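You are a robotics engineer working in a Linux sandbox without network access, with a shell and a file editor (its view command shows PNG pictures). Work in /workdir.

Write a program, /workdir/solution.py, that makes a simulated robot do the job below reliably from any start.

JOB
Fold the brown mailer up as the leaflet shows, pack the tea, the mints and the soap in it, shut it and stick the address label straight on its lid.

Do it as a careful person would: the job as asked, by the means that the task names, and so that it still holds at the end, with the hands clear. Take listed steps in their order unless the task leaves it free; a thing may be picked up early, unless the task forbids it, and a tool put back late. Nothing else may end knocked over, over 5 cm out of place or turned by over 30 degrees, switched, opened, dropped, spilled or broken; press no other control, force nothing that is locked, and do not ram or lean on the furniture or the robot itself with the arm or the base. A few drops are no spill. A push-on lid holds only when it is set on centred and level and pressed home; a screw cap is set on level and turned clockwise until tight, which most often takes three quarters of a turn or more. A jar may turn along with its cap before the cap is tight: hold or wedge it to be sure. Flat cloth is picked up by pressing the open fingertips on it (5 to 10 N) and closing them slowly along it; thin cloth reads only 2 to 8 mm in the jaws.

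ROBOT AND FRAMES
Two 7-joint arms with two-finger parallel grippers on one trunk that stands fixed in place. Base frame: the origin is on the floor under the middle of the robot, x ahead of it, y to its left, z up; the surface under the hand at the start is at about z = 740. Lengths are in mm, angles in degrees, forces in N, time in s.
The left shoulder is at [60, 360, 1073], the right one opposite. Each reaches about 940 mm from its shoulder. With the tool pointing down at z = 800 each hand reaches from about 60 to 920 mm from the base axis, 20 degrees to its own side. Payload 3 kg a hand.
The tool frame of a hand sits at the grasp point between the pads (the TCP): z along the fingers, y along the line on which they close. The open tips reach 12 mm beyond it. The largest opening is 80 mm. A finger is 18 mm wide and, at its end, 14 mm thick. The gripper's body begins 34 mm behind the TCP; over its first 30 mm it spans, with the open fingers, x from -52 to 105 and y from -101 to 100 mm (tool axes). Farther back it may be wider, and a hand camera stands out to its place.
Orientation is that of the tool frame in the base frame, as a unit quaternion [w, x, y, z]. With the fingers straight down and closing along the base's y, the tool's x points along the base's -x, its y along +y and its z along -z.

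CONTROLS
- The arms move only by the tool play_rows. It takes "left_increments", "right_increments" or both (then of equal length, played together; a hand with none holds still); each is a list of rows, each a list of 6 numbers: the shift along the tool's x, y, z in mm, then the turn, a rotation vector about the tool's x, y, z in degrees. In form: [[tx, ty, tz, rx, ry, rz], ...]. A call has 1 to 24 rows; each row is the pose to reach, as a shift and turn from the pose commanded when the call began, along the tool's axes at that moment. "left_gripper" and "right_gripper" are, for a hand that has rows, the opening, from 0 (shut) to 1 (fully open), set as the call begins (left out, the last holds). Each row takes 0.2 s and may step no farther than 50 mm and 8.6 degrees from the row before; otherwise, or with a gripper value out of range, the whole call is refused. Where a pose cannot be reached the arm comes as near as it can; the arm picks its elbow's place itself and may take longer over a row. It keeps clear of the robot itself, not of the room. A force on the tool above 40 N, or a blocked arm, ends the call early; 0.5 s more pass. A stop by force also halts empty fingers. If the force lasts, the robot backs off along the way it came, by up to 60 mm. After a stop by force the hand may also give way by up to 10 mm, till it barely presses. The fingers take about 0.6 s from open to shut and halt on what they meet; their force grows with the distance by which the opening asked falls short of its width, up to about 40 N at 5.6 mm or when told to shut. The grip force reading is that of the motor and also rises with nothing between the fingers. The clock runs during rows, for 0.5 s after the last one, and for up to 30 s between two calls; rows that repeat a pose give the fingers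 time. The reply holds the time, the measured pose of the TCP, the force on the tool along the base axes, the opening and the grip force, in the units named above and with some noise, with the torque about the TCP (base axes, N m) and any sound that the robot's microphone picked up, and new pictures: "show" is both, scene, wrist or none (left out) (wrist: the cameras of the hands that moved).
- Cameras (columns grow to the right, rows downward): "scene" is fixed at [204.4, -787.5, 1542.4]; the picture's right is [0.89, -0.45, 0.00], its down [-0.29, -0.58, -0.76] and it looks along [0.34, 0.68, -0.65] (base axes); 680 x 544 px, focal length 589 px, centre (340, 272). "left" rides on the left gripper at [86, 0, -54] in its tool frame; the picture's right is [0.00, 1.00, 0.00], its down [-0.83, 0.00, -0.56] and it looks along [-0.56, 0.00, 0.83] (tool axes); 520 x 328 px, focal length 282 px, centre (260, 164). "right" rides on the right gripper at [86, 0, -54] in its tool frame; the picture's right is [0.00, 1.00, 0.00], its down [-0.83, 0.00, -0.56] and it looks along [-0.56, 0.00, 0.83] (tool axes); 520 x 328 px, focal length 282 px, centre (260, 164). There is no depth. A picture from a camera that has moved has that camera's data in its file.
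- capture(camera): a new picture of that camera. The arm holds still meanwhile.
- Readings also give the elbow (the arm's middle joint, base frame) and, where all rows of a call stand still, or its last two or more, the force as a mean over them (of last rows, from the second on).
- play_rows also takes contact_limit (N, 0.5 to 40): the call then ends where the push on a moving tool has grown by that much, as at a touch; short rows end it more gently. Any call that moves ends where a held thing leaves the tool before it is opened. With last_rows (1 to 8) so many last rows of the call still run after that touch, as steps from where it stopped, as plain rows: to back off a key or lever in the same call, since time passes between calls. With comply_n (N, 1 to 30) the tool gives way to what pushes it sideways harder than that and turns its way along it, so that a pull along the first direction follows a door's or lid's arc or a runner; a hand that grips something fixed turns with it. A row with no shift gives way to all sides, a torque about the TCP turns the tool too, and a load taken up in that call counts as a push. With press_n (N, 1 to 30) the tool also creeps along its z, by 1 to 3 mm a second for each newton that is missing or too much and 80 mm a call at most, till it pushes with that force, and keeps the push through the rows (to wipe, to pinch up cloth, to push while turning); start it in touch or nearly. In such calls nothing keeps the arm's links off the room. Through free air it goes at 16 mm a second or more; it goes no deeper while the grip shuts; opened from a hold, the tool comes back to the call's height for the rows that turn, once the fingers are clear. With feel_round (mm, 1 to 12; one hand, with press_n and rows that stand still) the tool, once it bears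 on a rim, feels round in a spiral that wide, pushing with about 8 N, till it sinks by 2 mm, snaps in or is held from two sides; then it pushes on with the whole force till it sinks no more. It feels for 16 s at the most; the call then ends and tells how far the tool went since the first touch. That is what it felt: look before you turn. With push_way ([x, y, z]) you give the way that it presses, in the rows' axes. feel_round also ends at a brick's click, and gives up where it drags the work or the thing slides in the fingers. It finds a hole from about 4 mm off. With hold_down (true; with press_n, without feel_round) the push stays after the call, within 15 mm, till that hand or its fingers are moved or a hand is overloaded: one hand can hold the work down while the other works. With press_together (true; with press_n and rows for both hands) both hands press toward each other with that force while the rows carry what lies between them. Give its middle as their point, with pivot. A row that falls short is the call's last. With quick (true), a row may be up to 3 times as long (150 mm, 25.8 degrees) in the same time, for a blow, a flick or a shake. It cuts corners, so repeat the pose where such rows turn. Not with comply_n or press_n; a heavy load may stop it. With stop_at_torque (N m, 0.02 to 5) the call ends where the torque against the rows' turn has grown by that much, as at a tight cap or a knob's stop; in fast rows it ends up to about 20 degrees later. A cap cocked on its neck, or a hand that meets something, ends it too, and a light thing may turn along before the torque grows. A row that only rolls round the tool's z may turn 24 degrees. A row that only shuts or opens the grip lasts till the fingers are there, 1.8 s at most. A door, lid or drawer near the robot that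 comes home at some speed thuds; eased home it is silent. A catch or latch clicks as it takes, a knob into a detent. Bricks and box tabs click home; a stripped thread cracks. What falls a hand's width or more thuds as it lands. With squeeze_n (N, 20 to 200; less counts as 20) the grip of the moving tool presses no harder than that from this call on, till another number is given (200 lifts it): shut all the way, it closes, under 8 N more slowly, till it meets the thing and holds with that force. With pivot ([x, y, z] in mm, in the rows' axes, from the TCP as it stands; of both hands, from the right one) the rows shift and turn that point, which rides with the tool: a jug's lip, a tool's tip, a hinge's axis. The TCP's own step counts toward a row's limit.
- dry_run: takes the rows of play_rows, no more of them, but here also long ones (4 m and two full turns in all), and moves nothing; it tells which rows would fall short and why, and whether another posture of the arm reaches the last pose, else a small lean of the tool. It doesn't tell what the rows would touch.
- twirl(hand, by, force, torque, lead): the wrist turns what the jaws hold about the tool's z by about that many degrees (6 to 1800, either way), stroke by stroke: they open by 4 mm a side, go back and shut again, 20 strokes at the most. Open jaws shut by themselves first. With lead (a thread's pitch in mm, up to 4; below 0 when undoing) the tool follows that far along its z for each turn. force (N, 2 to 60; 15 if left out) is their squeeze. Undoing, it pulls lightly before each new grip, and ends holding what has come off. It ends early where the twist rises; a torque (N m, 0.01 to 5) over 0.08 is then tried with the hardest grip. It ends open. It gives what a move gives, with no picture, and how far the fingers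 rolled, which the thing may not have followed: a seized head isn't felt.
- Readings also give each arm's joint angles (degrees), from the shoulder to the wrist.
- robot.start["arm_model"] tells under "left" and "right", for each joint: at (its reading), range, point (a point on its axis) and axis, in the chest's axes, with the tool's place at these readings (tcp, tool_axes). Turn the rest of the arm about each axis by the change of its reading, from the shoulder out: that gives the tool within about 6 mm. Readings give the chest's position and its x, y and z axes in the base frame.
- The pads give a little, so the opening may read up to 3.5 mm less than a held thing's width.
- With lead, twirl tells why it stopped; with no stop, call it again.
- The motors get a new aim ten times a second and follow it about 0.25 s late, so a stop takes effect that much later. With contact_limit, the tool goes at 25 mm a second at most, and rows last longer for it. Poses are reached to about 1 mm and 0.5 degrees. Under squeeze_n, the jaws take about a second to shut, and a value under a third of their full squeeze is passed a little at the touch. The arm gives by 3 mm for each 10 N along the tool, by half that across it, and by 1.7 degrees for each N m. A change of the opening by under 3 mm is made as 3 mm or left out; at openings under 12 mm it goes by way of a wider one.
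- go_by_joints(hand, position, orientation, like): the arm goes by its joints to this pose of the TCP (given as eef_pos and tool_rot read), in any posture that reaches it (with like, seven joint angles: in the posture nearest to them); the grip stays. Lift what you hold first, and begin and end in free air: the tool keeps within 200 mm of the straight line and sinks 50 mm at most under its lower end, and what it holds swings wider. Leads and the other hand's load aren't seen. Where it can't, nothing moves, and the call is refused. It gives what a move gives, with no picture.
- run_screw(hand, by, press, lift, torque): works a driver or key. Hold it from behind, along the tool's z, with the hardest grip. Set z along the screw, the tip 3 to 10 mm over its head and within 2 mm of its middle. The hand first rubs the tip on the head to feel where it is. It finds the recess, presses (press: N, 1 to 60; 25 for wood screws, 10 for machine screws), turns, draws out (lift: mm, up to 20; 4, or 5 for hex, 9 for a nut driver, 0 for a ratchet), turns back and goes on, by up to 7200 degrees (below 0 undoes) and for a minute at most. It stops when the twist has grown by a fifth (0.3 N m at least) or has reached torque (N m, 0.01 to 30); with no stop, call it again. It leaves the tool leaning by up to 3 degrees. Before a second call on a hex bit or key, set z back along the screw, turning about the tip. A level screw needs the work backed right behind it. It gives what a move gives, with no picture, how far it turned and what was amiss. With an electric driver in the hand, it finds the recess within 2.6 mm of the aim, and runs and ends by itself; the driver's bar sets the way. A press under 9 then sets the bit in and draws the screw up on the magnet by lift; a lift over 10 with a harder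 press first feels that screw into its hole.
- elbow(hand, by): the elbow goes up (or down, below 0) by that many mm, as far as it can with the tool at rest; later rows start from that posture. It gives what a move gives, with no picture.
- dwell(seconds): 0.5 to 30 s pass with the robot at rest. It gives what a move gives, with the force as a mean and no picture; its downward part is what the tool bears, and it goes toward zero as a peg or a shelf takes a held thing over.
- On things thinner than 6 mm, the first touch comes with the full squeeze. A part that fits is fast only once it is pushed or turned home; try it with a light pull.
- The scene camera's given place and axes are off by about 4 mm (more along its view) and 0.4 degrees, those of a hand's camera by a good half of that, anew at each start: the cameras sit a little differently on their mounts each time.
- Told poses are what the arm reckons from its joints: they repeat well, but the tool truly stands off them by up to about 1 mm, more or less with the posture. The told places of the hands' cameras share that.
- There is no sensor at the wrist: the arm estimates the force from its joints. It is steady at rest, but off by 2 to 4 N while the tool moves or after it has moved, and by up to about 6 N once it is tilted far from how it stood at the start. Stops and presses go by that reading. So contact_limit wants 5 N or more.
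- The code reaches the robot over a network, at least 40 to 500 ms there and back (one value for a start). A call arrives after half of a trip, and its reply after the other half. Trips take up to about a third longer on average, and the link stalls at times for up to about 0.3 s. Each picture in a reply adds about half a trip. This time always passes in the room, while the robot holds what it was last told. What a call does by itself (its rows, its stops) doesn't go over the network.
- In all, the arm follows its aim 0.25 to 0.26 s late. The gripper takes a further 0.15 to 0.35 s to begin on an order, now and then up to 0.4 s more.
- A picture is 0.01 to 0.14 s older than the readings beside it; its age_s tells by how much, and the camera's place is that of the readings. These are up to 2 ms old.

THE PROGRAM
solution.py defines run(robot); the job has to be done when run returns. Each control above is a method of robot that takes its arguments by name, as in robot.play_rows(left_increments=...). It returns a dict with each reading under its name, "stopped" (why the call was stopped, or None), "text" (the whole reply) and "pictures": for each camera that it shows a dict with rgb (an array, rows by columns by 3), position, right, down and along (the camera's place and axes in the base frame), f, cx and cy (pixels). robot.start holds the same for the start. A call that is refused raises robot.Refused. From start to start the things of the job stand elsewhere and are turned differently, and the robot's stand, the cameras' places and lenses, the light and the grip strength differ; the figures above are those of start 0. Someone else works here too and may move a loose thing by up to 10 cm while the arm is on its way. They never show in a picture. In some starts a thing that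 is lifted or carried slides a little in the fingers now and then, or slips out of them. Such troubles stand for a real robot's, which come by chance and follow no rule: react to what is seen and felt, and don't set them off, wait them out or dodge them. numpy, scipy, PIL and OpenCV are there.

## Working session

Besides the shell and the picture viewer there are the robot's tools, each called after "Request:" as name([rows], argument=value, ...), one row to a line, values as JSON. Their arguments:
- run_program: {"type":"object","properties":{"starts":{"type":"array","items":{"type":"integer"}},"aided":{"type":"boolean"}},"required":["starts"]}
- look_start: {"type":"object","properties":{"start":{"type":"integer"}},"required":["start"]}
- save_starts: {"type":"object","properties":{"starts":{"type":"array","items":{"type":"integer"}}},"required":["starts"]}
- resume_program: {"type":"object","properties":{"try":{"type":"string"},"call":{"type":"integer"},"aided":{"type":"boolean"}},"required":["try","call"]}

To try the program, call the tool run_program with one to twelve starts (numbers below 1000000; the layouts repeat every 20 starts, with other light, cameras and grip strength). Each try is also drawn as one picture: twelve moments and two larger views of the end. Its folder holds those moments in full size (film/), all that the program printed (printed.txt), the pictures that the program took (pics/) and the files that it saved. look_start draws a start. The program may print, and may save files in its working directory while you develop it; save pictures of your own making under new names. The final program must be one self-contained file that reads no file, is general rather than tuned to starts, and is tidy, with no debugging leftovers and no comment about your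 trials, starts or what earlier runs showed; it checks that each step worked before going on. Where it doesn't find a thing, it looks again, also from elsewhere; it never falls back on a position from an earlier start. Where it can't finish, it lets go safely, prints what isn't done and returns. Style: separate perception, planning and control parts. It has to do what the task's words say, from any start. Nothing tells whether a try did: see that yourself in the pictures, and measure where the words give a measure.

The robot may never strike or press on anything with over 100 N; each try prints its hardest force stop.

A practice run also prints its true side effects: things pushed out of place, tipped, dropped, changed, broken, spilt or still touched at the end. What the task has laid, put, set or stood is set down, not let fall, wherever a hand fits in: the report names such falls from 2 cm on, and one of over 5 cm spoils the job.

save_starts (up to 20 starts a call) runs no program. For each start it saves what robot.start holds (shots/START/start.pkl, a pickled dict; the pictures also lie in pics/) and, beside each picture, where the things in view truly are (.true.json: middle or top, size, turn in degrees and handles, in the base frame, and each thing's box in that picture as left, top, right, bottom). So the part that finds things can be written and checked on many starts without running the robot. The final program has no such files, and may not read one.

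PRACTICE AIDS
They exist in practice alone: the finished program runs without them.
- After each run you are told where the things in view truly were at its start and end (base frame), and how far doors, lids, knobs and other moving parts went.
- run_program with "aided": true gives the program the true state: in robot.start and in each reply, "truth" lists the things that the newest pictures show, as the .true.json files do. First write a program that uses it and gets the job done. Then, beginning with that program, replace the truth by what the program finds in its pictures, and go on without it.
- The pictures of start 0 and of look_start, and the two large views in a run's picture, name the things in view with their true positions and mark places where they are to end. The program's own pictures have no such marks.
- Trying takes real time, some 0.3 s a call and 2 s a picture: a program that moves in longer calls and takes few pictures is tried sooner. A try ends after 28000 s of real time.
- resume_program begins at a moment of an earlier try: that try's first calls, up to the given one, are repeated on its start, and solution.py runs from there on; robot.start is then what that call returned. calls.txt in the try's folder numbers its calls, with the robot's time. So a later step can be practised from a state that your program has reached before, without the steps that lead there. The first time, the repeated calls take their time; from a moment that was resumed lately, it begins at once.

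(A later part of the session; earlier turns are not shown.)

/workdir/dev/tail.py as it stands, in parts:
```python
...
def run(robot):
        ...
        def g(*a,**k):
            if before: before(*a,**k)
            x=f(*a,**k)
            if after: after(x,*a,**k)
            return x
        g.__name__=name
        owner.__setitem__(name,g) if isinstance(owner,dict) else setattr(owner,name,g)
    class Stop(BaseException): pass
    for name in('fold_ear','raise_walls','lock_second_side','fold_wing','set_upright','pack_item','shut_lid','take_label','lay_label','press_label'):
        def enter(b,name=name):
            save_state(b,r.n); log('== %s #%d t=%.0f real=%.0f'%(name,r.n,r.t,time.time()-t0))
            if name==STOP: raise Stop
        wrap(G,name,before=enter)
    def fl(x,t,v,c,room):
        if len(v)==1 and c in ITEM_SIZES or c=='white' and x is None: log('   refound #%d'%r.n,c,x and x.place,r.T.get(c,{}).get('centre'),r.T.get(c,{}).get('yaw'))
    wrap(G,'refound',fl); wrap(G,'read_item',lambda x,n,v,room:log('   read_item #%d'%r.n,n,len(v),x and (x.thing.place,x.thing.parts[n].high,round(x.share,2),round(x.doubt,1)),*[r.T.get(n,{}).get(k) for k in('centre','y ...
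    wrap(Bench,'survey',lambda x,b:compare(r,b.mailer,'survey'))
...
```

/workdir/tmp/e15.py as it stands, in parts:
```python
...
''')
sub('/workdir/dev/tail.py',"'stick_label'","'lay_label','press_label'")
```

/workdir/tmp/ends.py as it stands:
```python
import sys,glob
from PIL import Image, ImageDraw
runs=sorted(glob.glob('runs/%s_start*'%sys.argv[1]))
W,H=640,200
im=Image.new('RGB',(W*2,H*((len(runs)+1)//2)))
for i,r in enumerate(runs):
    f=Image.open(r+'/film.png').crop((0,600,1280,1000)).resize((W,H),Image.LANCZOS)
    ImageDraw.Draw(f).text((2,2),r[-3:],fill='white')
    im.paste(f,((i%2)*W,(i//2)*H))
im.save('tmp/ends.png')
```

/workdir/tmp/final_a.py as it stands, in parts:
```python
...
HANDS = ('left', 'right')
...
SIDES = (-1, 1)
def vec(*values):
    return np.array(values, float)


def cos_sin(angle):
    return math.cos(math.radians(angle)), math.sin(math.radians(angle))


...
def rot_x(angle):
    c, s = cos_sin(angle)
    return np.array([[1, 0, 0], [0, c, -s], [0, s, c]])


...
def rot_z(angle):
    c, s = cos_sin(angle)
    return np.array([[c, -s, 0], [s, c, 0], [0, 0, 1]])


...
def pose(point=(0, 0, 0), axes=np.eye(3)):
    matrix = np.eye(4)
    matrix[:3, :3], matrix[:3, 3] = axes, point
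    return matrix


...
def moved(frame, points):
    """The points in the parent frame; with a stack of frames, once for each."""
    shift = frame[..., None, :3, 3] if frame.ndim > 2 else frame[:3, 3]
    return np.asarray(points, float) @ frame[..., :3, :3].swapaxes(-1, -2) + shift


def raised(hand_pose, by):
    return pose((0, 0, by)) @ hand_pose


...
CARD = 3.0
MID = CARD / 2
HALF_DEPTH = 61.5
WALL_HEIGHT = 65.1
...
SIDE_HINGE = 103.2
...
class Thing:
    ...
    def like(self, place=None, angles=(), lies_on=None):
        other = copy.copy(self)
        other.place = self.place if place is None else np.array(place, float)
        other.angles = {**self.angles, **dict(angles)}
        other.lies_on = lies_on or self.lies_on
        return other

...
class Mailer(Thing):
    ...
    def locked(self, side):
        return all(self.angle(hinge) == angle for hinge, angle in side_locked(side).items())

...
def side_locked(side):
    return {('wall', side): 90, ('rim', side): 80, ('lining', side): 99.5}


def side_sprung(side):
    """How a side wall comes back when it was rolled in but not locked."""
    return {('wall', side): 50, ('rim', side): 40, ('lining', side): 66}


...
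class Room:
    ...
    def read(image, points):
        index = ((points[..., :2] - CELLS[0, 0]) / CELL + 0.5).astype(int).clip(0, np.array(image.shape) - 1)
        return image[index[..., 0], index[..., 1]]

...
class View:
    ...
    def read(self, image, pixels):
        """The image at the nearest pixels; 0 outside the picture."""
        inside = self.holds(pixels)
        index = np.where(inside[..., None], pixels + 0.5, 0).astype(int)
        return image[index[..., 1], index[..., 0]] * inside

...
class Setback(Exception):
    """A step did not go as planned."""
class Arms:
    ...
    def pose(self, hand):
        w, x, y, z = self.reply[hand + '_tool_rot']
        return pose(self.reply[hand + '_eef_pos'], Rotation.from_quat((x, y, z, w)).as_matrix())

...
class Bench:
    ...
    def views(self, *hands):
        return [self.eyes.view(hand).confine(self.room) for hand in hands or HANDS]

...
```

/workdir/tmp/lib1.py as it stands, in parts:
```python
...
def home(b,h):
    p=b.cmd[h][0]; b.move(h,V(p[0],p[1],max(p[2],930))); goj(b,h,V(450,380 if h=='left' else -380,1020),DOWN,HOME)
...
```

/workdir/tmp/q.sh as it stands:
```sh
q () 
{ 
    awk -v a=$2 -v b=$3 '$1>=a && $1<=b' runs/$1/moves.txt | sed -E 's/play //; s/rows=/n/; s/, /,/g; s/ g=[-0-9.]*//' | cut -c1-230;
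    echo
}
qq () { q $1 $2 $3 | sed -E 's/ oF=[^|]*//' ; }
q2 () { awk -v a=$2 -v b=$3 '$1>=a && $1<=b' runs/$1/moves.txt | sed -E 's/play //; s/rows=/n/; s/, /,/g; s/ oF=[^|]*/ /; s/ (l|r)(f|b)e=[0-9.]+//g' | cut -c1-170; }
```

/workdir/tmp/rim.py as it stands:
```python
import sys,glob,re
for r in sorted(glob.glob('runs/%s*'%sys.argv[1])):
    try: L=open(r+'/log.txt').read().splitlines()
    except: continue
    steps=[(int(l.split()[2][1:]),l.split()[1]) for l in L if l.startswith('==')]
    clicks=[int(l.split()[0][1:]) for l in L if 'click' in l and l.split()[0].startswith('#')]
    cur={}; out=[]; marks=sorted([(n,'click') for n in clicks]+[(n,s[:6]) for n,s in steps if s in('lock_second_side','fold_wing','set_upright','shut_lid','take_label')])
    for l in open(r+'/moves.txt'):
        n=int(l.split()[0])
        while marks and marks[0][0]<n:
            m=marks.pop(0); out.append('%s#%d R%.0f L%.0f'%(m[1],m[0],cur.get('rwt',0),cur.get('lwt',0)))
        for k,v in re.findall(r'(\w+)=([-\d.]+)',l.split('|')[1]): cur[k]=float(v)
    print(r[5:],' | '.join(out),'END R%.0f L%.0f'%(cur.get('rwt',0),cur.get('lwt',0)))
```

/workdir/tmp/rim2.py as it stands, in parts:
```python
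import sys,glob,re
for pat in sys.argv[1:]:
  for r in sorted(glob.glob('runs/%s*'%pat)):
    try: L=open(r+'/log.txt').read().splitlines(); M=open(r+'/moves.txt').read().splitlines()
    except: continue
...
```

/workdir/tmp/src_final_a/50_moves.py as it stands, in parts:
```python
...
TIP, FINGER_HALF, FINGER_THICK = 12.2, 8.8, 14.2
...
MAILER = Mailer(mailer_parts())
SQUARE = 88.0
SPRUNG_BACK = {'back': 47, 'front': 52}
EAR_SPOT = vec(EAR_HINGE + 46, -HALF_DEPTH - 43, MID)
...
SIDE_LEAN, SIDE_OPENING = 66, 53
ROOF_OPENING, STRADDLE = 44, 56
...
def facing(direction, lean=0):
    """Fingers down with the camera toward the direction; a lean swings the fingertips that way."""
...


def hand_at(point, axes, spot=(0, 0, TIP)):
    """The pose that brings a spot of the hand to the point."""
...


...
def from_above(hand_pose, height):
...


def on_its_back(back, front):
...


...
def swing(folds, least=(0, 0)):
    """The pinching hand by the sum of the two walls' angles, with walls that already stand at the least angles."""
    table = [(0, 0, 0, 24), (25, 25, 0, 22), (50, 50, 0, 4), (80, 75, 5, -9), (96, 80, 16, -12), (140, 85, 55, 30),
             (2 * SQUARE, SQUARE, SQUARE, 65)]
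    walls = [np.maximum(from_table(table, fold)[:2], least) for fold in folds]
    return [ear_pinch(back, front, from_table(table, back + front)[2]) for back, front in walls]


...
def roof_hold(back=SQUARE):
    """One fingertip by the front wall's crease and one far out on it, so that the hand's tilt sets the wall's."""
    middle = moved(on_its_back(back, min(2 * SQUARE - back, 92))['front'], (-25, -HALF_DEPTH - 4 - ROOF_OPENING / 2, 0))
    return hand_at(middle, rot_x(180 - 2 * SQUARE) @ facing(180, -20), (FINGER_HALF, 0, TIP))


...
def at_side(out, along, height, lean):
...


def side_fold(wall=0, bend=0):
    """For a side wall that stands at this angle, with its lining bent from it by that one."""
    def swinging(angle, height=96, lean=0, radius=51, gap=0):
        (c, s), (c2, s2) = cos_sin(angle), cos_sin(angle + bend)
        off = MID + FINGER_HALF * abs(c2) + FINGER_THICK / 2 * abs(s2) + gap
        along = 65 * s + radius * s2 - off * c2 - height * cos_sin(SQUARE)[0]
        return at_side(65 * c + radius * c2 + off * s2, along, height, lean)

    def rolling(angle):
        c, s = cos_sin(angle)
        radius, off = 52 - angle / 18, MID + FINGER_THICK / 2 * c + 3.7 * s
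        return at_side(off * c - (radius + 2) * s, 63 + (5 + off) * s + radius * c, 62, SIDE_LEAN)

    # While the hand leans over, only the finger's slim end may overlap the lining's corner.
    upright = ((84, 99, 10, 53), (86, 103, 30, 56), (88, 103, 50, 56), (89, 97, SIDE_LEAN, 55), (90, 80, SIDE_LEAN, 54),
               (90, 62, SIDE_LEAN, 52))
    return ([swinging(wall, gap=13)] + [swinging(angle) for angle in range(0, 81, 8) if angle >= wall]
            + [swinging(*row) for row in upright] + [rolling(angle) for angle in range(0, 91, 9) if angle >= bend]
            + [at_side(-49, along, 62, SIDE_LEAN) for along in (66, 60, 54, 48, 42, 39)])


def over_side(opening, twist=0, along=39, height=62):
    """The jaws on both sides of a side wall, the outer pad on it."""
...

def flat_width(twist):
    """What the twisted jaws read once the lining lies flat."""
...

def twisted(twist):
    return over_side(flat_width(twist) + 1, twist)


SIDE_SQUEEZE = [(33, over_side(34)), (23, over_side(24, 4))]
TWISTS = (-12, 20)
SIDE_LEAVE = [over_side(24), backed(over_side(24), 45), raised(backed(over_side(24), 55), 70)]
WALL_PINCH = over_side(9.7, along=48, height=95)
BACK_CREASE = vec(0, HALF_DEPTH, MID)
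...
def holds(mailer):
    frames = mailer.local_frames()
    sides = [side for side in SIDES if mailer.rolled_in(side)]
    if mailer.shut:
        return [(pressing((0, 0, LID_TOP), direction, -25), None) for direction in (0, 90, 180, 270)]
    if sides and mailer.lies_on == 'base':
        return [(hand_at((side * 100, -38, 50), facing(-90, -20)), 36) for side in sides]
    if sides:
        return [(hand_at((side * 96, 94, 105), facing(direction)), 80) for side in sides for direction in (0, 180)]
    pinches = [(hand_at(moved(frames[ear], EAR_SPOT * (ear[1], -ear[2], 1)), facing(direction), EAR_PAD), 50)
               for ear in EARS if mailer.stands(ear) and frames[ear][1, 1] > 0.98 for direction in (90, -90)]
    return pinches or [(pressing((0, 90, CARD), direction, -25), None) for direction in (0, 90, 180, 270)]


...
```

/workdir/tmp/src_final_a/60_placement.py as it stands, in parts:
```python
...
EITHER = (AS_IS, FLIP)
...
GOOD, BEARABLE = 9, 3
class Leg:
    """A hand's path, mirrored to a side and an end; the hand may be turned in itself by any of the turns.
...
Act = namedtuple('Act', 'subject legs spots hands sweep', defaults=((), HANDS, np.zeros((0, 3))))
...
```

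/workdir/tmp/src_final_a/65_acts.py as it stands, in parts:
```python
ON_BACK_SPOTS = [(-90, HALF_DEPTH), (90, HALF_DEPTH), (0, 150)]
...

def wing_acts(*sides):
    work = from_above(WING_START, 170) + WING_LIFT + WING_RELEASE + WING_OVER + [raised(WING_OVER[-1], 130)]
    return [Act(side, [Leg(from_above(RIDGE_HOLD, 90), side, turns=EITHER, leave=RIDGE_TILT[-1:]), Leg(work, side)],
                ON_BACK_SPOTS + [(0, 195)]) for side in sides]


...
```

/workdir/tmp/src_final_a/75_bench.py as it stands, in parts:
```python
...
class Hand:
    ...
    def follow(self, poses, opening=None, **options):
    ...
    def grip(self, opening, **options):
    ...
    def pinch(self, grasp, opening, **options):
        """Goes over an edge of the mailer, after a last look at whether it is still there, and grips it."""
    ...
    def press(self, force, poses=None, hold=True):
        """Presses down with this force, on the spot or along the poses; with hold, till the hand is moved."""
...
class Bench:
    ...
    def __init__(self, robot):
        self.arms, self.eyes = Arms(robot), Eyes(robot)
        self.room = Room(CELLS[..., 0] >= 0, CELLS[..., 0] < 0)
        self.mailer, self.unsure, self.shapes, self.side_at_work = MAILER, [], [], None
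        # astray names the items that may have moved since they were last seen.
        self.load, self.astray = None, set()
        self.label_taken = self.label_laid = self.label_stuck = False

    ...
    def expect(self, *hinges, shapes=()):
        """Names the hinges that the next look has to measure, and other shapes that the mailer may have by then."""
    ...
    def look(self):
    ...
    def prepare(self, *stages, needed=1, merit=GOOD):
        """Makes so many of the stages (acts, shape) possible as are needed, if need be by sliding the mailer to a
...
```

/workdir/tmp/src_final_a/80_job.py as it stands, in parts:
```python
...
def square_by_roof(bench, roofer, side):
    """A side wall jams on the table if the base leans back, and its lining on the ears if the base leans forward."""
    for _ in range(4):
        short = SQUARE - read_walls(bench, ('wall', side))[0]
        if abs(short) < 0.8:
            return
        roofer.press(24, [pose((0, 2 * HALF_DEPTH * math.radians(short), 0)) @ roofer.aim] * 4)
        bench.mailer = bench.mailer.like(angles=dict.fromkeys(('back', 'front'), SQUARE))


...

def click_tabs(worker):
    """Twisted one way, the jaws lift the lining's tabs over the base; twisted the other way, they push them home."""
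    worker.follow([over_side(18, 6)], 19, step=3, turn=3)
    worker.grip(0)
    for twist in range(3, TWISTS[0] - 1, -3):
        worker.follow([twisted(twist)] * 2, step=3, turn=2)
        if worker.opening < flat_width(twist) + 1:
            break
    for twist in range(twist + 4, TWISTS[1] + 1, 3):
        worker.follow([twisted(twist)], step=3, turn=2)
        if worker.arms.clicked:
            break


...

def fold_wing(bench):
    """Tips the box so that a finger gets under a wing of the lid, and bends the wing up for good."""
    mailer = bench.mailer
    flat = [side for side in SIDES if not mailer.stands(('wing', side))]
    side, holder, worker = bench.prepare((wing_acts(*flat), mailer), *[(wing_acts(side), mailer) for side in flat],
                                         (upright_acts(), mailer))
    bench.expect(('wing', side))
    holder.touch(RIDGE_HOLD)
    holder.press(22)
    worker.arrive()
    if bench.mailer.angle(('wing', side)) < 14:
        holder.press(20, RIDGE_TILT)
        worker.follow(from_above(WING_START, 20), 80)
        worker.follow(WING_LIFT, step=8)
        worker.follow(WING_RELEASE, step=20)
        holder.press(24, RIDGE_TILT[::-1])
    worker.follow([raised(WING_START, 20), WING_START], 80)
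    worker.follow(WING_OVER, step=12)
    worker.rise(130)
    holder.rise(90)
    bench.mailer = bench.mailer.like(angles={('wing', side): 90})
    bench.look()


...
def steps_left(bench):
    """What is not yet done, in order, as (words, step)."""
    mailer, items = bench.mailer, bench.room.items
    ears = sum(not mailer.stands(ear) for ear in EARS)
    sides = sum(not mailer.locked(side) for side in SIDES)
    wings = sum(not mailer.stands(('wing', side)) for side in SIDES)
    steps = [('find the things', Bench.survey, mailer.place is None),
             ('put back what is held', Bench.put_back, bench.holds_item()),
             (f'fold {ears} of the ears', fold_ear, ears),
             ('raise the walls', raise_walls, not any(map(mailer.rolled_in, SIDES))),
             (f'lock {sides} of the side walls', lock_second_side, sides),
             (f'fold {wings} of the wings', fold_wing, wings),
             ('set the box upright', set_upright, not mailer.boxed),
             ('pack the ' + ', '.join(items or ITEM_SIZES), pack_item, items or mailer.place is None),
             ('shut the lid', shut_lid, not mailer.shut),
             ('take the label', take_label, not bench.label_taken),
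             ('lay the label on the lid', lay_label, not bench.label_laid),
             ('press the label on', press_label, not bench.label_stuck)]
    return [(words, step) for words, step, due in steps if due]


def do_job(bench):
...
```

```bash
cd /workdir && . tmp/q.sh; q2 085_start63 284 290; python3 - <<'E'
import re
def sub(f,a,b):
    s=open(f).read(); assert s.count(a)==1,(f,a,s.count(a)); open(f,'w').write(s.replace(a,b))
m='src/50_moves.py'; j='src/80_job.py'
sub(m,'SQUARE = 88.0\n','SQUARE, ROOF_TILT = 88.5, 4\n')
sub(m,"""    middle = moved(on_its_back(back, min(2 * SQUARE - back, 92))['front'], (-25, -HALF_DEPTH - 4 - ROOF_OPENING / 2, 0))
    return hand_at(middle, rot_x(180 - 2 * SQUARE) @ facing(180, -20), (FINGER_HALF, 0, TIP))""",
"""    roof = on_its_back(back, min(180 - ROOF_TILT - back, 92))['front']
    middle = moved(roof, (-25, -HALF_DEPTH - 4 - ROOF_OPENING / 2, 0))
    return hand_at(middle, rot_x(ROOF_TILT) @ facing(180, -20), (FINGER_HALF, 0, TIP))""")
sub(m,"             (2 * SQUARE, SQUARE, SQUARE, 65)]","             (180 - ROOF_TILT, SQUARE, 180 - ROOF_TILT - SQUARE, 65)]")
sub(m,'''    # While the hand leans over, only''','''    def straddling_side(angle, overlap):
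        twist, (c, s) = min(angle - 85, 0), cos_sin(angle)
        corner = vec(SIDE_HINGE + 66.5 * c + MID * s, HALF_DEPTH + 66.5 * s - MID * c, 62)
        return hand_at(corner - overlap * rot_z(twist)[:, 1], rot_z(twist) @ facing(-90, SIDE_LEAN),
                       (0, -SIDE_OPENING / 2, TIP))

    # A push on a lining that is curled in already would only curl it more, so the outer pad swings such a wall.
    if bend == 90:
        return ([straddling_side(wall - 8, -25)] + [straddling_side(angle, 8) for angle in np.linspace(wall - 8, 90, 9)]
                + [straddling_side(90, overlap) for overlap in (15, 22, 27.5)])
    # While the hand leans over, only''')
sub(m,'''def twisted(twist):
    return over_side(flat_width(twist) + 1, twist)
''','''def twisted(twist, along=39):
    return over_side(flat_width(twist) + 1, twist, along)


def rim_pinch(side=1, direction=0):
    """The jaws from above on a side wall's rim and on the base."""
    return hand_at((side * 96, 94, 105), facing(direction))
''')
sub(m,"TWISTS = (-12, 20)\n","TWISTS = (-12, 20)\nPALM_ON_RIM = 29\n")
sub(m,"[(hand_at((side * 96, 94, 105), facing(direction)), 80) for","[(rim_pinch(side, direction), 80) for")
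sub('src/65_acts.py','''def wing_acts(''','''def seat_acts(*sides):
    return [Act(side, [Leg(from_above(rim_pinch(), 110), side, turns=EITHER)], ON_BACK_SPOTS) for side in sides]


def wing_acts(''')
sub(j,"if abs(short) < 0.8:","if abs(short) < 0.5:")
sub(j,'''    for _ in range(4):
        if not bench.arms.clicked:
            click_tabs(worker)
''','''    for attempt in range(3):
        if not bench.arms.clicked and twist_tabs_in(worker) and not bench.arms.clicked:
            if not (attempt or bench.mailer.locked(-side)):
                holder.press(24, [pose((0, 4, 0)) @ holder.aim] * 4)
            push_tabs_in(worker)
''')
sub(j,'''def click_tabs(worker):
    """Twisted one way, the jaws lift the lining's tabs over the base; twisted the other way, they push them home."""
    worker.follow([over_side(18, 6)], 19, step=3, turn=3)
    worker.grip(0)
    for twist in range(3, TWISTS[0] - 1, -3):
        worker.follow([twisted(twist)] * 2, step=3, turn=2)
        if worker.opening < flat_width(twist) + 1:
            break
    for twist in range(twist + 4, TWISTS[1] + 1, 3):
        worker.follow([twisted(twist)], step=3, turn=2)
        if worker.arms.clicked:
            break
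''','''def twist_tabs_in(worker):
    """Twisted one way, the jaws lift the lining's tabs over the base. Tells whether the lining came to lie flat."""
    worker.follow([over_side(18, 6)], 19, step=3, turn=3)
    worker.grip(0)
    for twist in range(3, TWISTS[0] - 1, -3):
        worker.follow([twisted(twist)] * 2, step=3, turn=2)
        flat = worker.opening < flat_width(twist) + 1
        if flat:
            break
    twist_till_click(worker, twist + 4)
    return flat


def push_tabs_in(worker):
    """For a lining that lies flat and slips on the pad: the palm bears on the rim while the jaws squeeze."""
    worker.follow([over_side(14)] * 4, 15, step=3, turn=3)
    worker.follow([over_side(14, 0, PALM_ON_RIM), over_side(12, -6, PALM_ON_RIM)], step=3, turn=3)
    worker.grip(0)
    twist_till_click(worker, -3, PALM_ON_RIM)


def twist_till_click(worker, first, along=39):
    """Twisted the other way, the jaws drag the lining toward the base."""
    for twist in range(first, TWISTS[1] + 1, 3):
        worker.follow([twisted(twist, along)], step=3, turn=2)
        if worker.arms.clicked:
            break
''')
sub(j,'''def fold_wing(bench):''','''def seat_side(bench):
    """Squeezes a locked side wall from rim to base, which takes its tabs all the way home and lays the rim square."""
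    mailer = bench.mailer
    side, hand = bench.prepare((seat_acts(*sorted(bench.unseated)), mailer),
                               *[(wing_acts(side), mailer) for side in SIDES], merit=BEARABLE)
    hand.pinch(rim_pinch(), 80, squeeze_n=20)
    if abs(hand.opening - WALL_HEIGHT - CARD) > 5:
        raise Setback('the side wall is not in the jaws')
    bench.unseated.remove(side)
    hand.grip(80, squeeze_n=200)
    hand.follow([raised(rim_pinch(), 110)], step=25)
    bench.look()


def fold_wing(bench):''')
sub(j,"""             (f'fold {wings} of""","""             (f'press {len(bench.unseated)} of the side walls home', seat_side, bench.unseated),
             (f'fold {wings} of""")
sub('src/75_bench.py',"        self.load, self.astray = None, set()\n","        self.load, self.astray, self.unseated = None, set(), set(SIDES)\n")
sub('dev/tail.py',"'lock_second_side','fold_wing'","'lock_second_side','seat_side','fold_wing'")
E
grep -n "GOOD\b.*=\|BEARABLE.*=\|EITHER =" src/*.py | head -4; sed -n '/^def best_plan/,/^class Floor/p' src/60_placement.py | head -60
cat > tmp/x1.py <<'E'
_ls=load_state
def load_state(d,robot):
    st=robot.start; b=_ls(d,robot); b.arms.reply=st; b.arms.aims={h:b.arms.pose(h) for h in HANDS}
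    b.mailer=b.mailer.like((600,-12,70),angles={**side_locked(-1),**side_sprung(1),'back':90,'front':90}); b.expect(*side_locked(1))
    b.room.items['tea']=b.room.items['tea'].like((626,510,-29)); return b
def experiment(b):
    b.look(); do_job(b)
E
./dv 088 215 x=tmp/x1.py stop=fold_wing
```

```text
284 r n3 p=[433.6,9.2,902.2] F=[-0.5,1.9,1.1] w=79.5 g=0.1 | 
286 r n9 p=[433.2,9.1,857.4] F=[-0.6,2.1,0.9] w=79.5 g=0.1 | 
287 r n4 p=[433.2,9.0,857.4] F=[-0.7,1.9,1.1] w=68.1 g=21.5 | riw=90.2 rwt=90.2
288 r n18 p=[336.4,-122.5,857.3] F=[-0.6,1.8,0.1] w=68.1 g=22.2 | mailer@341,-21,803,-110
289 r n4 p=[336.4,-122.6,857.3] F=[-0.6,1.7,0.2] w=80.1 g=0.0 | rwt=89.2
290 r n5 p=[335.6,-123.3,967.5] F=[-1.4,0.6,-0.5] w=80.1 g=0.0 | 
src/60_placement.py:6:EITHER = (AS_IS, FLIP)
src/60_placement.py:9:GOOD, BEARABLE = 9, 3
def best_plans(acts, shape, frames, room, spacing=20):
    """The best plan for each of the frames at which one of the acts can be done on a mailer of that shape."""
    outline = shape.outline_points(45) if shape else np.zeros((0, 3))
    standing, plans = outline[outline[:, 2] > 30], {}
    for act in acts:
        for first in act.hands:
            hands = [first, OTHER[first]] * len(act.legs)
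            left = {key: frame for key, frame in frames.items() if plans.get(key, (0,))[0] < 2 * GOOD
                    and all(room.inland(moved(frame, (*spot, 0))) > 8 for spot in act.spots)}
            options = []
            for leg, hand in reversed(list(zip(act.legs, hands))):
                options.insert(0, leg_options(leg, hand, left, room, standing, spacing) if left else {})
                left = {key: left[key] for key in options[0]}
            for key in left:
                chain = [Option(99, [], arm_balls(OTHER[first], PARKED[None]))]
                for i, leg in enumerate(act.legs):
                    chain = chained(chain, options[i][key], leg)
                if chain and chain[0].merit > plans.get(key, (0,))[0]:
                    plans[key] = Plan(chain[0].merit, act, chain[0].posts)
    return plans


def best_plan(acts, shape, frame, room):
    return best_plans(acts, shape, {0: frame}, room, 6).get(0)


def points_passed(plan, frame):
    """Centres and radii of balls that cover what the hands and the mailer pass through."""
    balls = [hand_balls(frame @ post.before @ leg.path @ post.after) for leg, post in zip(plan.act.legs, plan.posts)]
    return (np.vstack([np.vstack(balls).reshape(-1, 3), moved(frame, plan.act.sweep)]),
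            np.r_[np.tile(RADII[ON_HAND], sum(map(len, balls))), np.zeros(len(plan.act.sweep))])


def in_the_open(start, goals, obstacles, gap):
    """The goals to which the straight way keeps the gap from the obstacles, or leads away from them."""
    ways, offsets = goals[:, None] - start, obstacles - start
    shares = ((offsets * ways).sum(-1) / ((ways ** 2).sum(-1) + 1)).clip(0, 1)
    return goals[((shares == 0) | (np.linalg.norm(offsets - shares[..., None] * ways, axis=-1) > gap)).all(1)]


def free_places(name, taken, mailer, room):
    """Places for an item clear of the points taken and of the other things, the most out of the way first."""
    place, outline = room.items[name].place, moved(mailer.frame, mailer.outline_points())
    standing = np.vstack([outline[outline[:, 2] > TABLE + 20], moved(room.feeder.frame, room.feeder.outline_points())])
    spots = in_the_open(place[:2], CELLS[::6, ::6].reshape(-1, 2), standing[:, :2], 65)
    spots, outline = lifted(spots, TABLE + CARD), lifted(outline[:, :2], TABLE)
    distances = np.linalg.norm(spots[:, :2] - place[:2], axis=1)
    spare = np.min([room.inland(spots) - 75, room.clearance(spots) - 65, distances - 25,
                    *[ball_gaps(spots, points, np.zeros(len(spots)), gap).min(1, initial=99)
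                      for points, gap in ((taken, 72), (outline, 110))],
                    *[box_distance(spots, item.place, ITEM_SIZES[other]) - 65
                      for other, item in room.items.items() if other != name]], 0)
    worth = abs(spots[:, 1]) + 3 * np.minimum(spare, 25) - 0.4 * distances
    return [vec(*spots[i, :2], place[2] + turn) for i in np.argsort(-worth) if spare[i] > 0 for turn in (0, 60, -60)]


def way_between(hand, start, goal, other_joints, room, mailer_points, hanging=0):
    """Postures in a row from start to goal that keep the arm and what hangs from it clear, or None."""
    other = arm_balls(OTHER[hand], other_joints)
    shares = np.linspace(0, 1, 13)[:, None]
```

Request:
resume_program(try="087_start100", call=310, aided=true)

```text
start 100: the program ran to its end; ended at 912 s after 156 calls; force stops 0; side effects: none; picture: runs/094_start100/film.png
truly, at the start (base frame, mm): brown mailer middle [570.0, -114.0, 741.0], turned 62.0 degrees; tea middle [550.0, 219.0, 750.0], turned -29.0 degrees; brown mailer inside top [567.0, -113.0, 743.0], turned 62.0 degrees; mints middle [763.0, 155.0, 749.0], turned 26.0 degrees; soap middle [437.0, 246.0, 750.0], turned -169.0 degrees; address label middle [738.0, -449.0, 815.0], turned -69.0 degrees; brown mailer left wall top middle [490.0, -266.0, 741.0], turned to 0.0 degrees (shut 90.0, open 0.0); brown mailer left outer wall middle [507.0, -235.0, 741.0], turned to 0.0 degrees (shut 90.0, open 0.0); brown mailer left inner wall middle [473.0, -298.0, 741.0], turned to 0.0 degrees (shut 90.0, open 0.0); brown mailer left back ear middle [429.0, -184.0, 741.0], turned to 0.0 degrees (shut 90.0, open 0.0); brown mailer left front ear middle [593.0, -271.0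, 741.0], turned to -0.0 degrees (shut 90.0, open 0.0); brown mailer left lid wing middle [350.0, -129.0, 741.0], turned to 0.0 degrees (shut 90.0, open 0.0); brown mailer back wall middle [487.0, -70.0, 741.0], turned to -0.0 degrees (shut 90.0, open 0.0); brown mailer front wall middle [653.0, -158.0, 741.0], turned to 0.0 degrees (shut 90.0, open 0.0); brown mailer right back ear middle [548.0, 42.0, 741.0], turned to 0.0 degrees (shut 90.0, open 0.0); brown mailer right inner wall middle [667.0, 69.0, 741.0], turned to 0.0 degrees (shut 90.0, open 0.0)
truly, at the end (base frame, mm): brown mailer middle [528.0, -131.0, 803.0], turned 119.0 degrees; tea middle [626.0, 510.0, 750.0], turned -29.0 degrees; brown mailer inside top [526.0, -131.0, 799.0], turned 119.0 degrees; mints middle [763.0, 155.0, 749.0], turned 26.0 degrees; soap middle [437.0, 246.0, 750.0], turned -169.0 degrees; address label middle [738.0, -449.0, 815.0], turned -69.0 degrees; brown mailer left wall top middle [520.0, -250.0, 803.0], turned to 86.6 degrees (shut 90.0, open 0.0); brown mailer front wall middle [499.0, -146.0, 864.0], turned to 90.8 degrees (shut 90.0, open 0.0); brown mailer left outer wall middle [550.0, -237.0, 803.0], turned to 89.6 degrees (shut 90.0, open 0.0); brown mailer left lid wing middle [475.0, -293.0, 742.0], turned to 1.2 degrees (shut 90.0, open 0.0); brown mailer lid middle [419.0, -191.0, 742.0], turned to 0.0 degrees (shut 90.0, open 0.0); brown mailer tuck flap middle [341.0, -235.0, 742.0], turned to -0.0 degrees (shut 90.0, open 0.0)
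truly, parts that move: brown mailer left wall top turns from 90 (shut) to 0 (open) degrees: 0 at the start, 0 to 87.8 on the way, 86.6 at the end; brown mailer left outer wall turns from 90 (shut) to 0 (open) degrees: 0 at the start, 0 to 90.4 on the way, 89.6 at the end; brown mailer left inner wall turns from 90 (shut) to 0 (open) degrees: 0 at the start, 0 to 114.9 on the way, 92.7 at the end; brown mailer left back ear turns from 90 (shut) to 0 (open) degrees: 0 at the start, 0 to 169.2 on the way, 89.5 at the end; brown mailer left front ear turns from 90 (shut) to 0 (open) degrees: -0 at the start, -0 to 168.6 on the way, 89.6 at the end; brown mailer left lid wing turns from 90 (shut) to 0 (open) degrees: 0 at the start, 0 to 1.3 on the way, 1.2 at the end; brown mailer back wall turns from 90 (shut) to 0 (open) degrees: -0 at the start, -0 to 90.3 on the way, 90.1 at the end; brown mailer front wall turns from 90 (shut) to 0 (open) degrees: 0 at the start, -7.3 to 92.2 on the way, 90.8 at the end
lock 1 of the side walls: no clear way for the right arm
lock 1 of the side walls: no clear way for the right arm
lock 1 of the side walls: no clear way for the right arm
lock 1 of the side walls: no clear way for the right arm
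```

```bash
cd /workdir && . tmp/q.sh; r=$(ls runs | tail -1); head -2 runs/$r/log.txt; ./sec $r . 160; python3 tmp/rim.py $r; python3 tmp/rim2.py $r
```

```text
  #217 look [625.6 -32.   70.8] back err [1.5 1.2 0. ] yaw 0.8 row=43/43.1 rwt=43/38.0 riw=65/64.1
== lock_second_side #217 t=0 real=3
--- 094_start100
== lock_second_side #217 t=0
 slide #217 left merit 25 [625.6 -32. 70.8] -> [600. -40. 90.]
 #228 look [601. -39.8 90.9] back err [1.5 0.2 0. ] yaw -0.1 rwt=43/38.0 lwt=80/84.7 liw=100/94.7
 plan 1 lr [601. -39.8 90.9] merit 19
PRINT lock 1 of the side walls: no clear way for the right arm
 #240 look [600.1 -40.2 90.9] back err [ 1.6 -0.2 0. ] yaw -0.1 rwt=43/38.0 lwt=80/84.6 liw=100/94.7
== lock_second_side #240 t=682
 plan 1 lr [600.1 -40.2 90.9] merit 16
PRINT lock 1 of the side walls: no clear way for the right arm
 #252 look [599.9 -40.3 90.9] back err [ 1.4 -0.3 0. ] yaw -0.1 rwt=43/38.0 lwt=80/84.6 liw=100/94.7
== lock_second_side #252 t=701
 slide #252 left merit 25 [599.9 -40.3 90.9] -> [ 580. -100. 90.]
 #265 look [579.9 -98.5 90.4] back err [2.4 0.1 0. ] yaw 0.4 lwt=80/86.3 liw=100/93.0
 plan 1 lr [579.9 -98.5 90.4] merit 16
PRINT lock 1 of the side walls: no clear way for the right arm
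 #277 look [579.3 -98.7 90.4] back err [ 1.8 -0.1 0. ] yaw 0.4 lwt=80/86.3 liw=100/93.0
== lock_second_side #277 t=748
 plan 1 lr [579.3 -98.7 90.4] merit 14
PRINT lock 1 of the side walls: no clear way for the right arm
 #291 look [579.1 -98.4 90.5] back err [1.6 0.1 0. ] yaw 0.5 lwt=80/86.3 liw=100/93.0
== lock_second_side #291 t=770
 slide #291 left merit 24 [579.1 -98.4 90.5] -> [ 580. -100. 120.]
 #305 look [ 577.5 -103.4 119.9] back err [ 0.2 -3. 0. ] yaw -0.1 lwt=80/86.7 liw=100/92.7
 plan 1 rl [ 577.5 -103.4 119.9] merit 13
 #315 look [582.5 -99.3 119.2] back err [2.8 0.7 0. ] yaw -0.8 row=47/43.4 rwt=28/38.0 riw=65/64.1 lwt=80/86.7 liw=100/92.7
 #322 stopped in row 2 (left hand): the held thing left the tool
 #339 heard: click, click
 #347 look [ 582.2 -100.9 119.3] back err [ 0.5 -1.1 0. ] yaw -0.7 lwt=80/86.7 liw=100/92.7
== seat_side #347 t=870
 plan -1 l [ 582.2 -100.9 119.3] merit 24
 #359 look [ 581.6 -101.6 119.2] back err [ 0.9 -0.6 0. ] yaw -0.8 lwt=80/86.6 liw=100/92.7
== seat_side #359 t=892
 plan 1 l [ 581.6 -101.6 119.2] merit 25
 #369 look [ 582.2 -101.9 118.8] back err [ 0.3 -0.5 0. ] yaw -0.2 lwt=80/86.6 liw=100/92.7
== fold_wing #369 t=910
END #369 t=910
 brown mailer [528.0, -131.0, 803.0] 119.0 90 [742.0, 864.0]
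 inside 119.0
 lid [419.0, -191.0, 742.0] 0.0
 tuck flap [341.0, -235.0, 742.0] -0.0
 address label [738.0, -449.0, 815.0] -69.0 0 [814.0, 816.0]
 tea [626.0, 510.0, 750.0] -29.0 0 [740.0, 761.0]
 mints [763.0, 155.0, 749.0] 26.0 0 [740.0, 758.0]
 soap [437.0, 246.0, 750.0] -169.0 0 [740.0, 761.0]
094_start100 lock_s#217 R0 L0 | lock_s#240 R38 L85 | lock_s#252 R38 L85 | lock_s#277 R38 L86 | lock_s#291 R38 L86 | click#339 R80 L87 END R79 L87
094_start100 l#218 bw88.3 fw91 79/101 min79 cNone g18 | r#317 bw90.3 fw91 48/83 min60 c22 g32
```

```bash
cd /workdir && . tmp/q.sh; q2 094_start100 316 369 | grep -v go_b; sed -n '/^def way_between/,/^class Floor/p' src/60_placement.py | tail -n +4; q 094_start100 229 238 | cut -c1-170
```

```text
316 l n3 p=[375.2,-26.9,806.9] F=[-2.1,-1.2,-0.8] w=53.0 g=0.1 | 
317 l n14 p=[446.8,-85.2,807.4] F=[-0.8,-0.6,-0.2] w=53.0 g=0.6 | rwt=48.2 riw=82.6 row=89.3 bw=90.3
318 l n4 p=[442.3,-77.5,807.4] F=[-0.7,-2.7,-1.2] w=53.0 g=0.7 | rwt=47.2 riw=90.0 row=85.5 rlw=-0.5
319 l n4 p=[441.6,-76.7,806.7] F=[-2.7,2.0,-0.2] w=31.6 g=1.9 | rwt=49.8 riw=98.1 row=90.4
320 l n2 p=[440.4,-72.5,807.4] F=[1.9,-3.1,-0.9] w=34.3 g=0.1 | rwt=54.1 riw=98.8 row=88.0
321 l n4 p=[439.7,-71.8,807.5] F=[-1.6,0.5,0.8] w=21.4 g=2.7 | rwt=56.4 riw=106.3 row=90.4
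322 l n2 p=[439.1,-69.8,807.5] F=[1.8,-1.7,-2.4] w=17.9 g=0.6 | rwt=59.0 riw=109.9
323 l n1 p=[438.6,-69.5,807.2] F=[2.0,-2.0,0.0] w=17.9 g=1.5 | rwt=59.6 row=89.8
324 l n4 p=[437.7,-68.0,806.5] F=[-3.8,2.4,-0.2] w=9.8 g=29.5 | rwt=61.5 riw=118.2 row=90.4
325 l n3 p=[437.7,-67.9,806.5] F=[2.3,-4.3,-2.1] w=9.0 g=27.2 | rwt=59.9 riw=119.7
326 l n2 p=[437.4,-67.9,806.6] F=[2.7,-5.4,-1.5] w=9.8 g=29.6 | rwt=60.5 riw=119.1
327 l n2 p=[437.4,-67.9,806.6] F=[2.1,-5.3,-1.7] w=10.9 g=31.6 | rwt=62.6 riw=117.1
328 l n2 p=[437.3,-68.1,806.5] F=[1.7,-7.9,-1.5] w=11.7 g=30.6 | rwt=64.4 riw=115.4
329 l n2 p=[437.6,-68.1,806.7] F=[0.8,-6.9,-2.8] w=12.9 g=30.3 | rwt=65.7 riw=114.2
330 l n2 p=[437.7,-68.2,806.7] F=[0.3,-7.6,-2.6] w=14.4 g=31.2 | rwt=66.7 riw=113.2
331 l n10 p=[437.4,-68.5,806.8] F=[0.5,-2.4,-1.6] w=15.2 g=0.8 | rwt=62.2 riw=110.5 row=89.7
332 l n7 p=[442.6,-63.4,807.1] F=[-1.7,-8.4,-1.2] w=15.2 g=0.5 | mailer@528,-130,803,119 rwt=69.4 riw=103.7
333 l n4 p=[443.4,-63.0,806.9] F=[-0.1,-7.9,-3.1] w=11.3 g=31.1 | rwt=69.7 riw=107.1
334 l n2 p=[443.3,-63.0,806.9] F=[-1.6,-6.8,-2.7] w=10.1 g=31.2 | riw=108.4
335 l n2 p=[443.0,-62.9,806.8] F=[-3.5,-3.7,-0.4] w=9.4 g=31.1 | rwt=70.2 riw=109.9 row=90.0
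336 l n2 p=[443.3,-62.9,806.8] F=[-3.2,-4.4,-0.9] w=9.4 g=30.5 | rwt=72.4 riw=107.7 row=90.4
337 l n2 p=[443.4,-63.0,806.8] F=[-2.9,-5.2,-0.3] w=10.1 g=30.7 | rwt=75.6 riw=104.6
338 l n2 p=[443.5,-63.2,806.7] F=[-3.7,-4.4,-1.9] w=10.9 g=30.5 | rwt=78.7 riw=101.6
339 l n2 p=[443.6,-63.5,806.5] F=[-4.8,-3.9,-2.6] w=12.1 g=31.4 | rwt=79.7 riw=100.6
340 l n4 p=[439.3,-72.3,806.8] F=[0.7,-1.5,-0.9] w=24.2 g=0.0 | rwt=78.3 riw=100.9
341 l n7 p=[396.2,-97.4,899.2] F=[0.9,-1.3,-3.5] w=24.2 g=0.1 | 
342 r n2 p=[529.9,-176.5,960.9] F=[-0.4,-1.2,-1.3] w=80.0 g=0.0 | row=89.7 rlw=0.0
350 l n3 p=[547.3,-231.5,901.8] F=[-0.8,-2.0,0.1] w=80.0 g=0.0 | 
352 l n9 p=[547.4,-231.9,857.3] F=[0.4,-0.5,0.6] w=80.0 g=0.0 | 
353 l n4 p=[547.4,-231.8,857.1] F=[1.3,-0.2,0.9] w=67.9 g=18.4 | lwt=87.8
354 l n4 p=[547.4,-231.8,857.1] F=[1.3,-0.1,0.9] w=80.0 g=0.0 | lwt=86.6
355 l n5 p=[547.1,-231.6,966.6] F=[-0.5,-1.6,-1.3] w=80.0 g=0.0 | 
361 l n3 p=[452.6,-63.8,901.8] F=[-1.1,-1.0,-0.3] w=80.0 g=0.0 | 
363 l n9 p=[452.5,-63.6,857.7] F=[-1.5,-1.8,0.2] w=80.0 g=0.1 | 
364 l n4 p=[452.5,-63.4,857.5] F=[-1.2,-1.9,0.1] w=68.6 g=18.3 | rwt=79.9 riw=100.4 fw=90.9
365 l n4 p=[452.5,-63.5,857.5] F=[-1.4,-1.7,0.0] w=80.0 g=0.0 | rwt=78.9
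366 l n5 p=[452.1,-62.6,967.3] F=[0.1,-1.1,-1.2] w=80.0 g=0.0 | 
    shares = np.linspace(0, 1, 13)[:, None]
    middle = (start + goal) / 2
    sizes = np.linspace(4, 0.2, 320).clip(0, 1)[:, None]
    detours = sizes * np.random.default_rng(0).normal((0, -15, 0, 0, 0, 0, 0), 22, (len(sizes), 7))
    vias = np.r_[[middle, PARKED], middle + detours].clip(JOINT_LOW + 5, JOINT_HIGH - 5)
    best = (-15, None)
    for via in sorted(vias, key=lambda via: np.linalg.norm(via - middle)):
        track = np.r_[start + shares * (via - start), via + shares[1:] * (goal - via)]
        balls = arm_balls(hand, track)
        load = link_frames(track)[:, 7, None, :, 3] * (1, 1 if hand == 'right' else -1, 1)
        balls, radii = np.concatenate([balls, load], 1), np.r_[RADII, hanging]
        clear = np.min([arm_clearance(balls[:, :-1], room), room.clearance(load[:, 0]) - hanging,
                        ball_gaps(balls, other, radii).min((1, 2)), (balls[..., 2] - radii).min(1) - TABLE - 25,
                        ball_gaps(balls, mailer_points, radii, 0).min((1, 2), initial=99)], 0)
        rising = 4 * np.arange(len(track))
        wanted = np.minimum(np.minimum(clear[0] + rising, clear[-1] + rising[::-1]) - 4, 35)
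        postures = [goal] if np.allclose(via, middle) else [via, goal]
        best = max(best, ((clear - wanted).min(), postures), key=lambda way: way[0])
        if best[0] >= 0:
            break
    return best[1]


class Floor:
229 go_b l n0 p=[524.0,-81.1,971.2] F=[0.3,-1.7,0.9] w=80.0 oF=[0.7,0.0,-1.3] q=[4,39,46,88,-13,77,-128] | 
230 l n3 p=[524.0,-81.0,905.6] F=[0.8,-2.3,0.1] w=80.0 oF=[0.7,-0.1,-1.1] q=[6,44,43,91,-15,70,-128] | 
232 l n2 p=[524.4,-80.2,886.6] F=[-1.3,-3.4,0.7] w=80.0 oF=[0.8,-0.2,-1.4] q=[6,46,42,91,-16,68,-128] | 
233 l n5 p=[524.3,-80.7,881.0] F=[0.0,-1.3,3.5] w=80.0 oF=[0.7,-0.1,-1.5] q=[6,46,42,91,-16,68,-128] | 
234 l n6 p=[526.1,-80.8,880.5] F=[-1.5,0.9,21.1] w=80.0 oF=[0.8,-0.2,-1.1] q=[7,46,42,91,-17,68,-128] | fw=91.2
235 l n3 p=[526.1,-80.8,880.5] F=[-1.6,0.9,21.0] w=80.0 oF=[0.9,-0.2,-1.2] q=[7,46,42,91,-17,68,-128] | 
236 l n4 p=[544.5,-80.4,926.6] F=[-0.8,-2.2,-0.8] w=80.0 oF=[0.6,-0.6,-1.0] q=[7,45,43,85,-15,75,-129] | fw=90.9
237 l n2 p=[544.7,-80.0,960.4] F=[-1.7,-2.1,-1.3] w=80.0 oF=[0.5,-0.4,-1.1] q=[6,43,44,84,-14,78,-129] | 
238 go_b l n0 p=[488.1,383.2,1129.2] F=[-1.5,-0.1,-0.5] w=80.0 oF=[-0.5,-1.6,-1.0] q=[-4,-23,1,134,0,69,-93] | 
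```

```bash
cd /workdir && python3 - <<'E'
def sub(f,a,b):
    s=open(f).read(); assert s.count(a)==1,(f,a,s.count(a)); open(f,'w').write(s.replace(a,b))
sub('src/50_moves.py','''        return ([straddling_side(wall - 8, -25)] + [straddling_side(angle, 8) for angle in np.linspace(wall - 8, 90, 9)]
''','''        return ([at_side(50, 130, 130, 0), straddling_side(wall - 8, -25)]
                + [straddling_side(angle, 8) for angle in np.linspace(wall - 8, 90, 9)]
''')
E
cat > tmp/x1.py <<'E'
def experiment(b):
    for f in (20,26,32,20):
        b.arms.follow('left',[b.arms.aims['left']]*6,0,squeeze_n=f); b.views()
        b.arms.follow('left',[b.arms.aims['left']]*4,80,squeeze_n=200)
E
./dv x=tmp/x1.py; tail -1 runs/094_start100/calls.txt; grep -c REFUSED runs/094_start100/log.txt; tail -10 runs/094_start100/calls.txt
```

```text
466 911.9 s capture
0
457 898.8 s capture
458 901.5 s play_rows
459 903.6 s play_rows
460 905.5 s play_rows
461 907.1 s play_rows
462 910.2 s go_by_joints
463 910.3 s capture
464 910.6 s capture
465 911.7 s capture
466 911.9 s capture
```

Request:
resume_program(try="094_start100", call=460, aided=true)

```text
start 100: the program ran to its end; ended at 926 s after 18 calls; force stops 0; side effects: none; picture: runs/095_start100/film.png
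truly, at the start (base frame, mm): brown mailer middle [570.0, -114.0, 741.0], turned 62.0 degrees; tea middle [550.0, 219.0, 750.0], turned -29.0 degrees; brown mailer inside top [567.0, -113.0, 743.0], turned 62.0 degrees; mints middle [763.0, 155.0, 749.0], turned 26.0 degrees; soap middle [437.0, 246.0, 750.0], turned -169.0 degrees; address label middle [738.0, -449.0, 815.0], turned -69.0 degrees; brown mailer left wall top middle [490.0, -266.0, 741.0], turned to 0.0 degrees (shut 90.0, open 0.0); brown mailer left outer wall middle [507.0, -235.0, 741.0], turned to 0.0 degrees (shut 90.0, open 0.0); brown mailer left inner wall middle [473.0, -298.0, 741.0], turned to 0.0 degrees (shut 90.0, open 0.0); brown mailer left back ear middle [429.0, -184.0, 741.0], turned to 0.0 degrees (shut 90.0, open 0.0); brown mailer left front ear middle [593.0, -271.0, 741.0], turned to -0.0 degrees (shut 90.0, open 0.0); brown mailer left lid wing middle [350.0, -129.0, 741.0], turned to 0.0 degrees (shut 90.0, open 0.0); brown mailer back wall middle [487.0, -70.0, 741.0], turned to -0.0 degrees (shut 90.0, open 0.0); brown mailer front wall middle [653.0, -158.0, 741.0], turned to 0.0 degrees (shut 90.0, open 0.0); brown mailer right back ear middle [548.0, 42.0, 741.0], turned to 0.0 degrees (shut 90.0, open 0.0); brown mailer right inner wall middle [667.0, 69.0, 741.0], turned to 0.0 degrees (shut 90.0, open 0.0)
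truly, at the end (base frame, mm): brown mailer middle [526.0, -132.0, 803.0], turned 118.0 degrees; tea middle [626.0, 510.0, 750.0], turned -29.0 degrees; mints middle [763.0, 155.0, 749.0], turned 26.0 degrees; soap middle [437.0, 246.0, 750.0], turned -169.0 degrees; address label middle [738.0, -449.0, 815.0], turned -69.0 degrees; brown mailer right inner wall middle [451.0, -63.0, 803.0], turned to 89.1 degrees (shut 90.0, open 0.0); brown mailer right outer wall middle [448.0, -56.0, 803.0], turned to 89.6 degrees (shut 90.0, open 0.0); brown mailer right wall top middle [421.0, -75.0, 803.0], turned to 90.3 degrees (shut 90.0, open 0.0); brown mailer front wall middle [498.0, -147.0, 864.0], turned to 90.7 degrees (shut 90.0, open 0.0); brown mailer back wall middle [498.0, -147.0, 741.0], turned to 90.1 degrees (shut 90.0, open 0.0); brown mailer right lid wing middle [360.0, -89.0, 742.0], turned to 0.0 degrees (shut 90.0, open 0.0); brown mailer lid middle [416.0, -191.0, 742.0], turned to 0.0 degrees (shut 90.0, open 0.0); brown mailer left wall top middle [516.0, -251.0, 803.0], turned to 86.6 degrees (shut 90.0, open 0.0); brown mailer left outer wall middle [547.0, -238.0, 803.0], turned to 89.6 degrees (shut 90.0, open 0.0); brown mailer tuck flap middle [338.0, -233.0, 742.0], turned to -0.0 degrees (shut 90.0, open 0.0); brown mailer left lid wing middle [471.0, -294.0, 742.0], turned to 1.2 degrees (shut 90.0, open 0.0)
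truly, parts that move: brown mailer left wall top turns from 90 (shut) to 0 (open) degrees: 0 at the start, 0 to 87.8 on the way, 86.6 at the end; brown mailer left outer wall turns from 90 (shut) to 0 (open) degrees: 0 at the start, 0 to 90.4 on the way, 89.6 at the end; brown mailer left inner wall turns from 90 (shut) to 0 (open) degrees: 0 at the start, 0 to 100.6 on the way, 92.7 at the end; brown mailer left back ear turns from 90 (shut) to 0 (open) degrees: 0 at the start, 0 to 0 on the way, 0 at the end; brown mailer left front ear turns from 90 (shut) to 0 (open) degrees: -0 at the start, -0 to -0 on the way, -0 at the end; brown mailer left lid wing turns from 90 (shut) to 0 (open) degrees: 0 at the start, 0 to 1.3 on the way, 1.2 at the end; brown mailer back wall turns from 90 (shut) to 0 (open) degrees: -0 at the start, -0 to 90.3 on the way, 90.1 at the end; brown mailer front wall turns from 90 (shut) to 0 (open) degrees: 0 at the start, 0 to 91.2 on the way, 90.7 at the end
```

```bash
cd /workdir && . tmp/q.sh; r=$(ls runs | tail -1); echo $r; grep "#\|frame" runs/$r/log.txt|cut -c1-100; cut -d'|' -f2 runs/$r/moves.txt | cut -c1-300;  q2 $r 0 100 | cut -c1-70
```

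```text
095_start100
END #16 t=925 real=34
 mailer@528,-131,803,119 tea@626,510,750,-29 mints@763,155,749,26 soap@437,246,750,-169 label@738,-449,815,-69 rfe=89.6 riw=100.4 row=89.7 rwt=79.7 fw=90.8 bw=90.1 liw=92.7 lwt=86.6
 rwt=78.6 low=89.6
 riw=92.5 rwt=87.9
 rwt=86.8
 mailer@526,-132,803,118 riw=89.0 rwt=91.4
 rwt=90.3
 
 
1 l n6 p=[452.7,-63.3,857.7] F=[-1.3,-1.7,-0.1] w=68.6 g=17.9 | mailer
4 l n4 p=[452.7,-63.4,857.7] F=[-1.5,-1.7,-0.1] w=80.0 g=0.1 | rwt=78.
5 l n6 p=[452.6,-63.4,857.7] F=[-1.4,-1.6,0.0] w=67.9 g=21.3 | riw=92.
8 l n4 p=[452.6,-63.4,857.7] F=[-1.5,-1.7,-0.1] w=80.0 g=0.0 | rwt=86.
9 l n6 p=[452.6,-63.4,857.7] F=[-1.5,-1.7,-0.1] w=67.5 g=31.1 | mailer
12 l n4 p=[452.6,-63.4,857.7] F=[-1.4,-1.8,-0.1] w=79.6 g=0.0 | rwt=90
13 l n6 p=[452.6,-63.4,857.7] F=[-1.3,-2.0,-0.1] w=67.9 g=18.3 | 
16 l n4 p=[452.6,-63.4,857.7] F=[-1.4,-1.8,-0.1] w=80.0 g=0.1 | 
```

```bash
cd /workdir && sed -i 's/hand.pinch(rim_pinch(), 80, squeeze_n=20)/hand.pinch(rim_pinch(), 80, squeeze_n=30)/' src/80_job.py && ./dv stop=fold_wing && python3 tmp/ends.py 087
```

```text
(no output)
```

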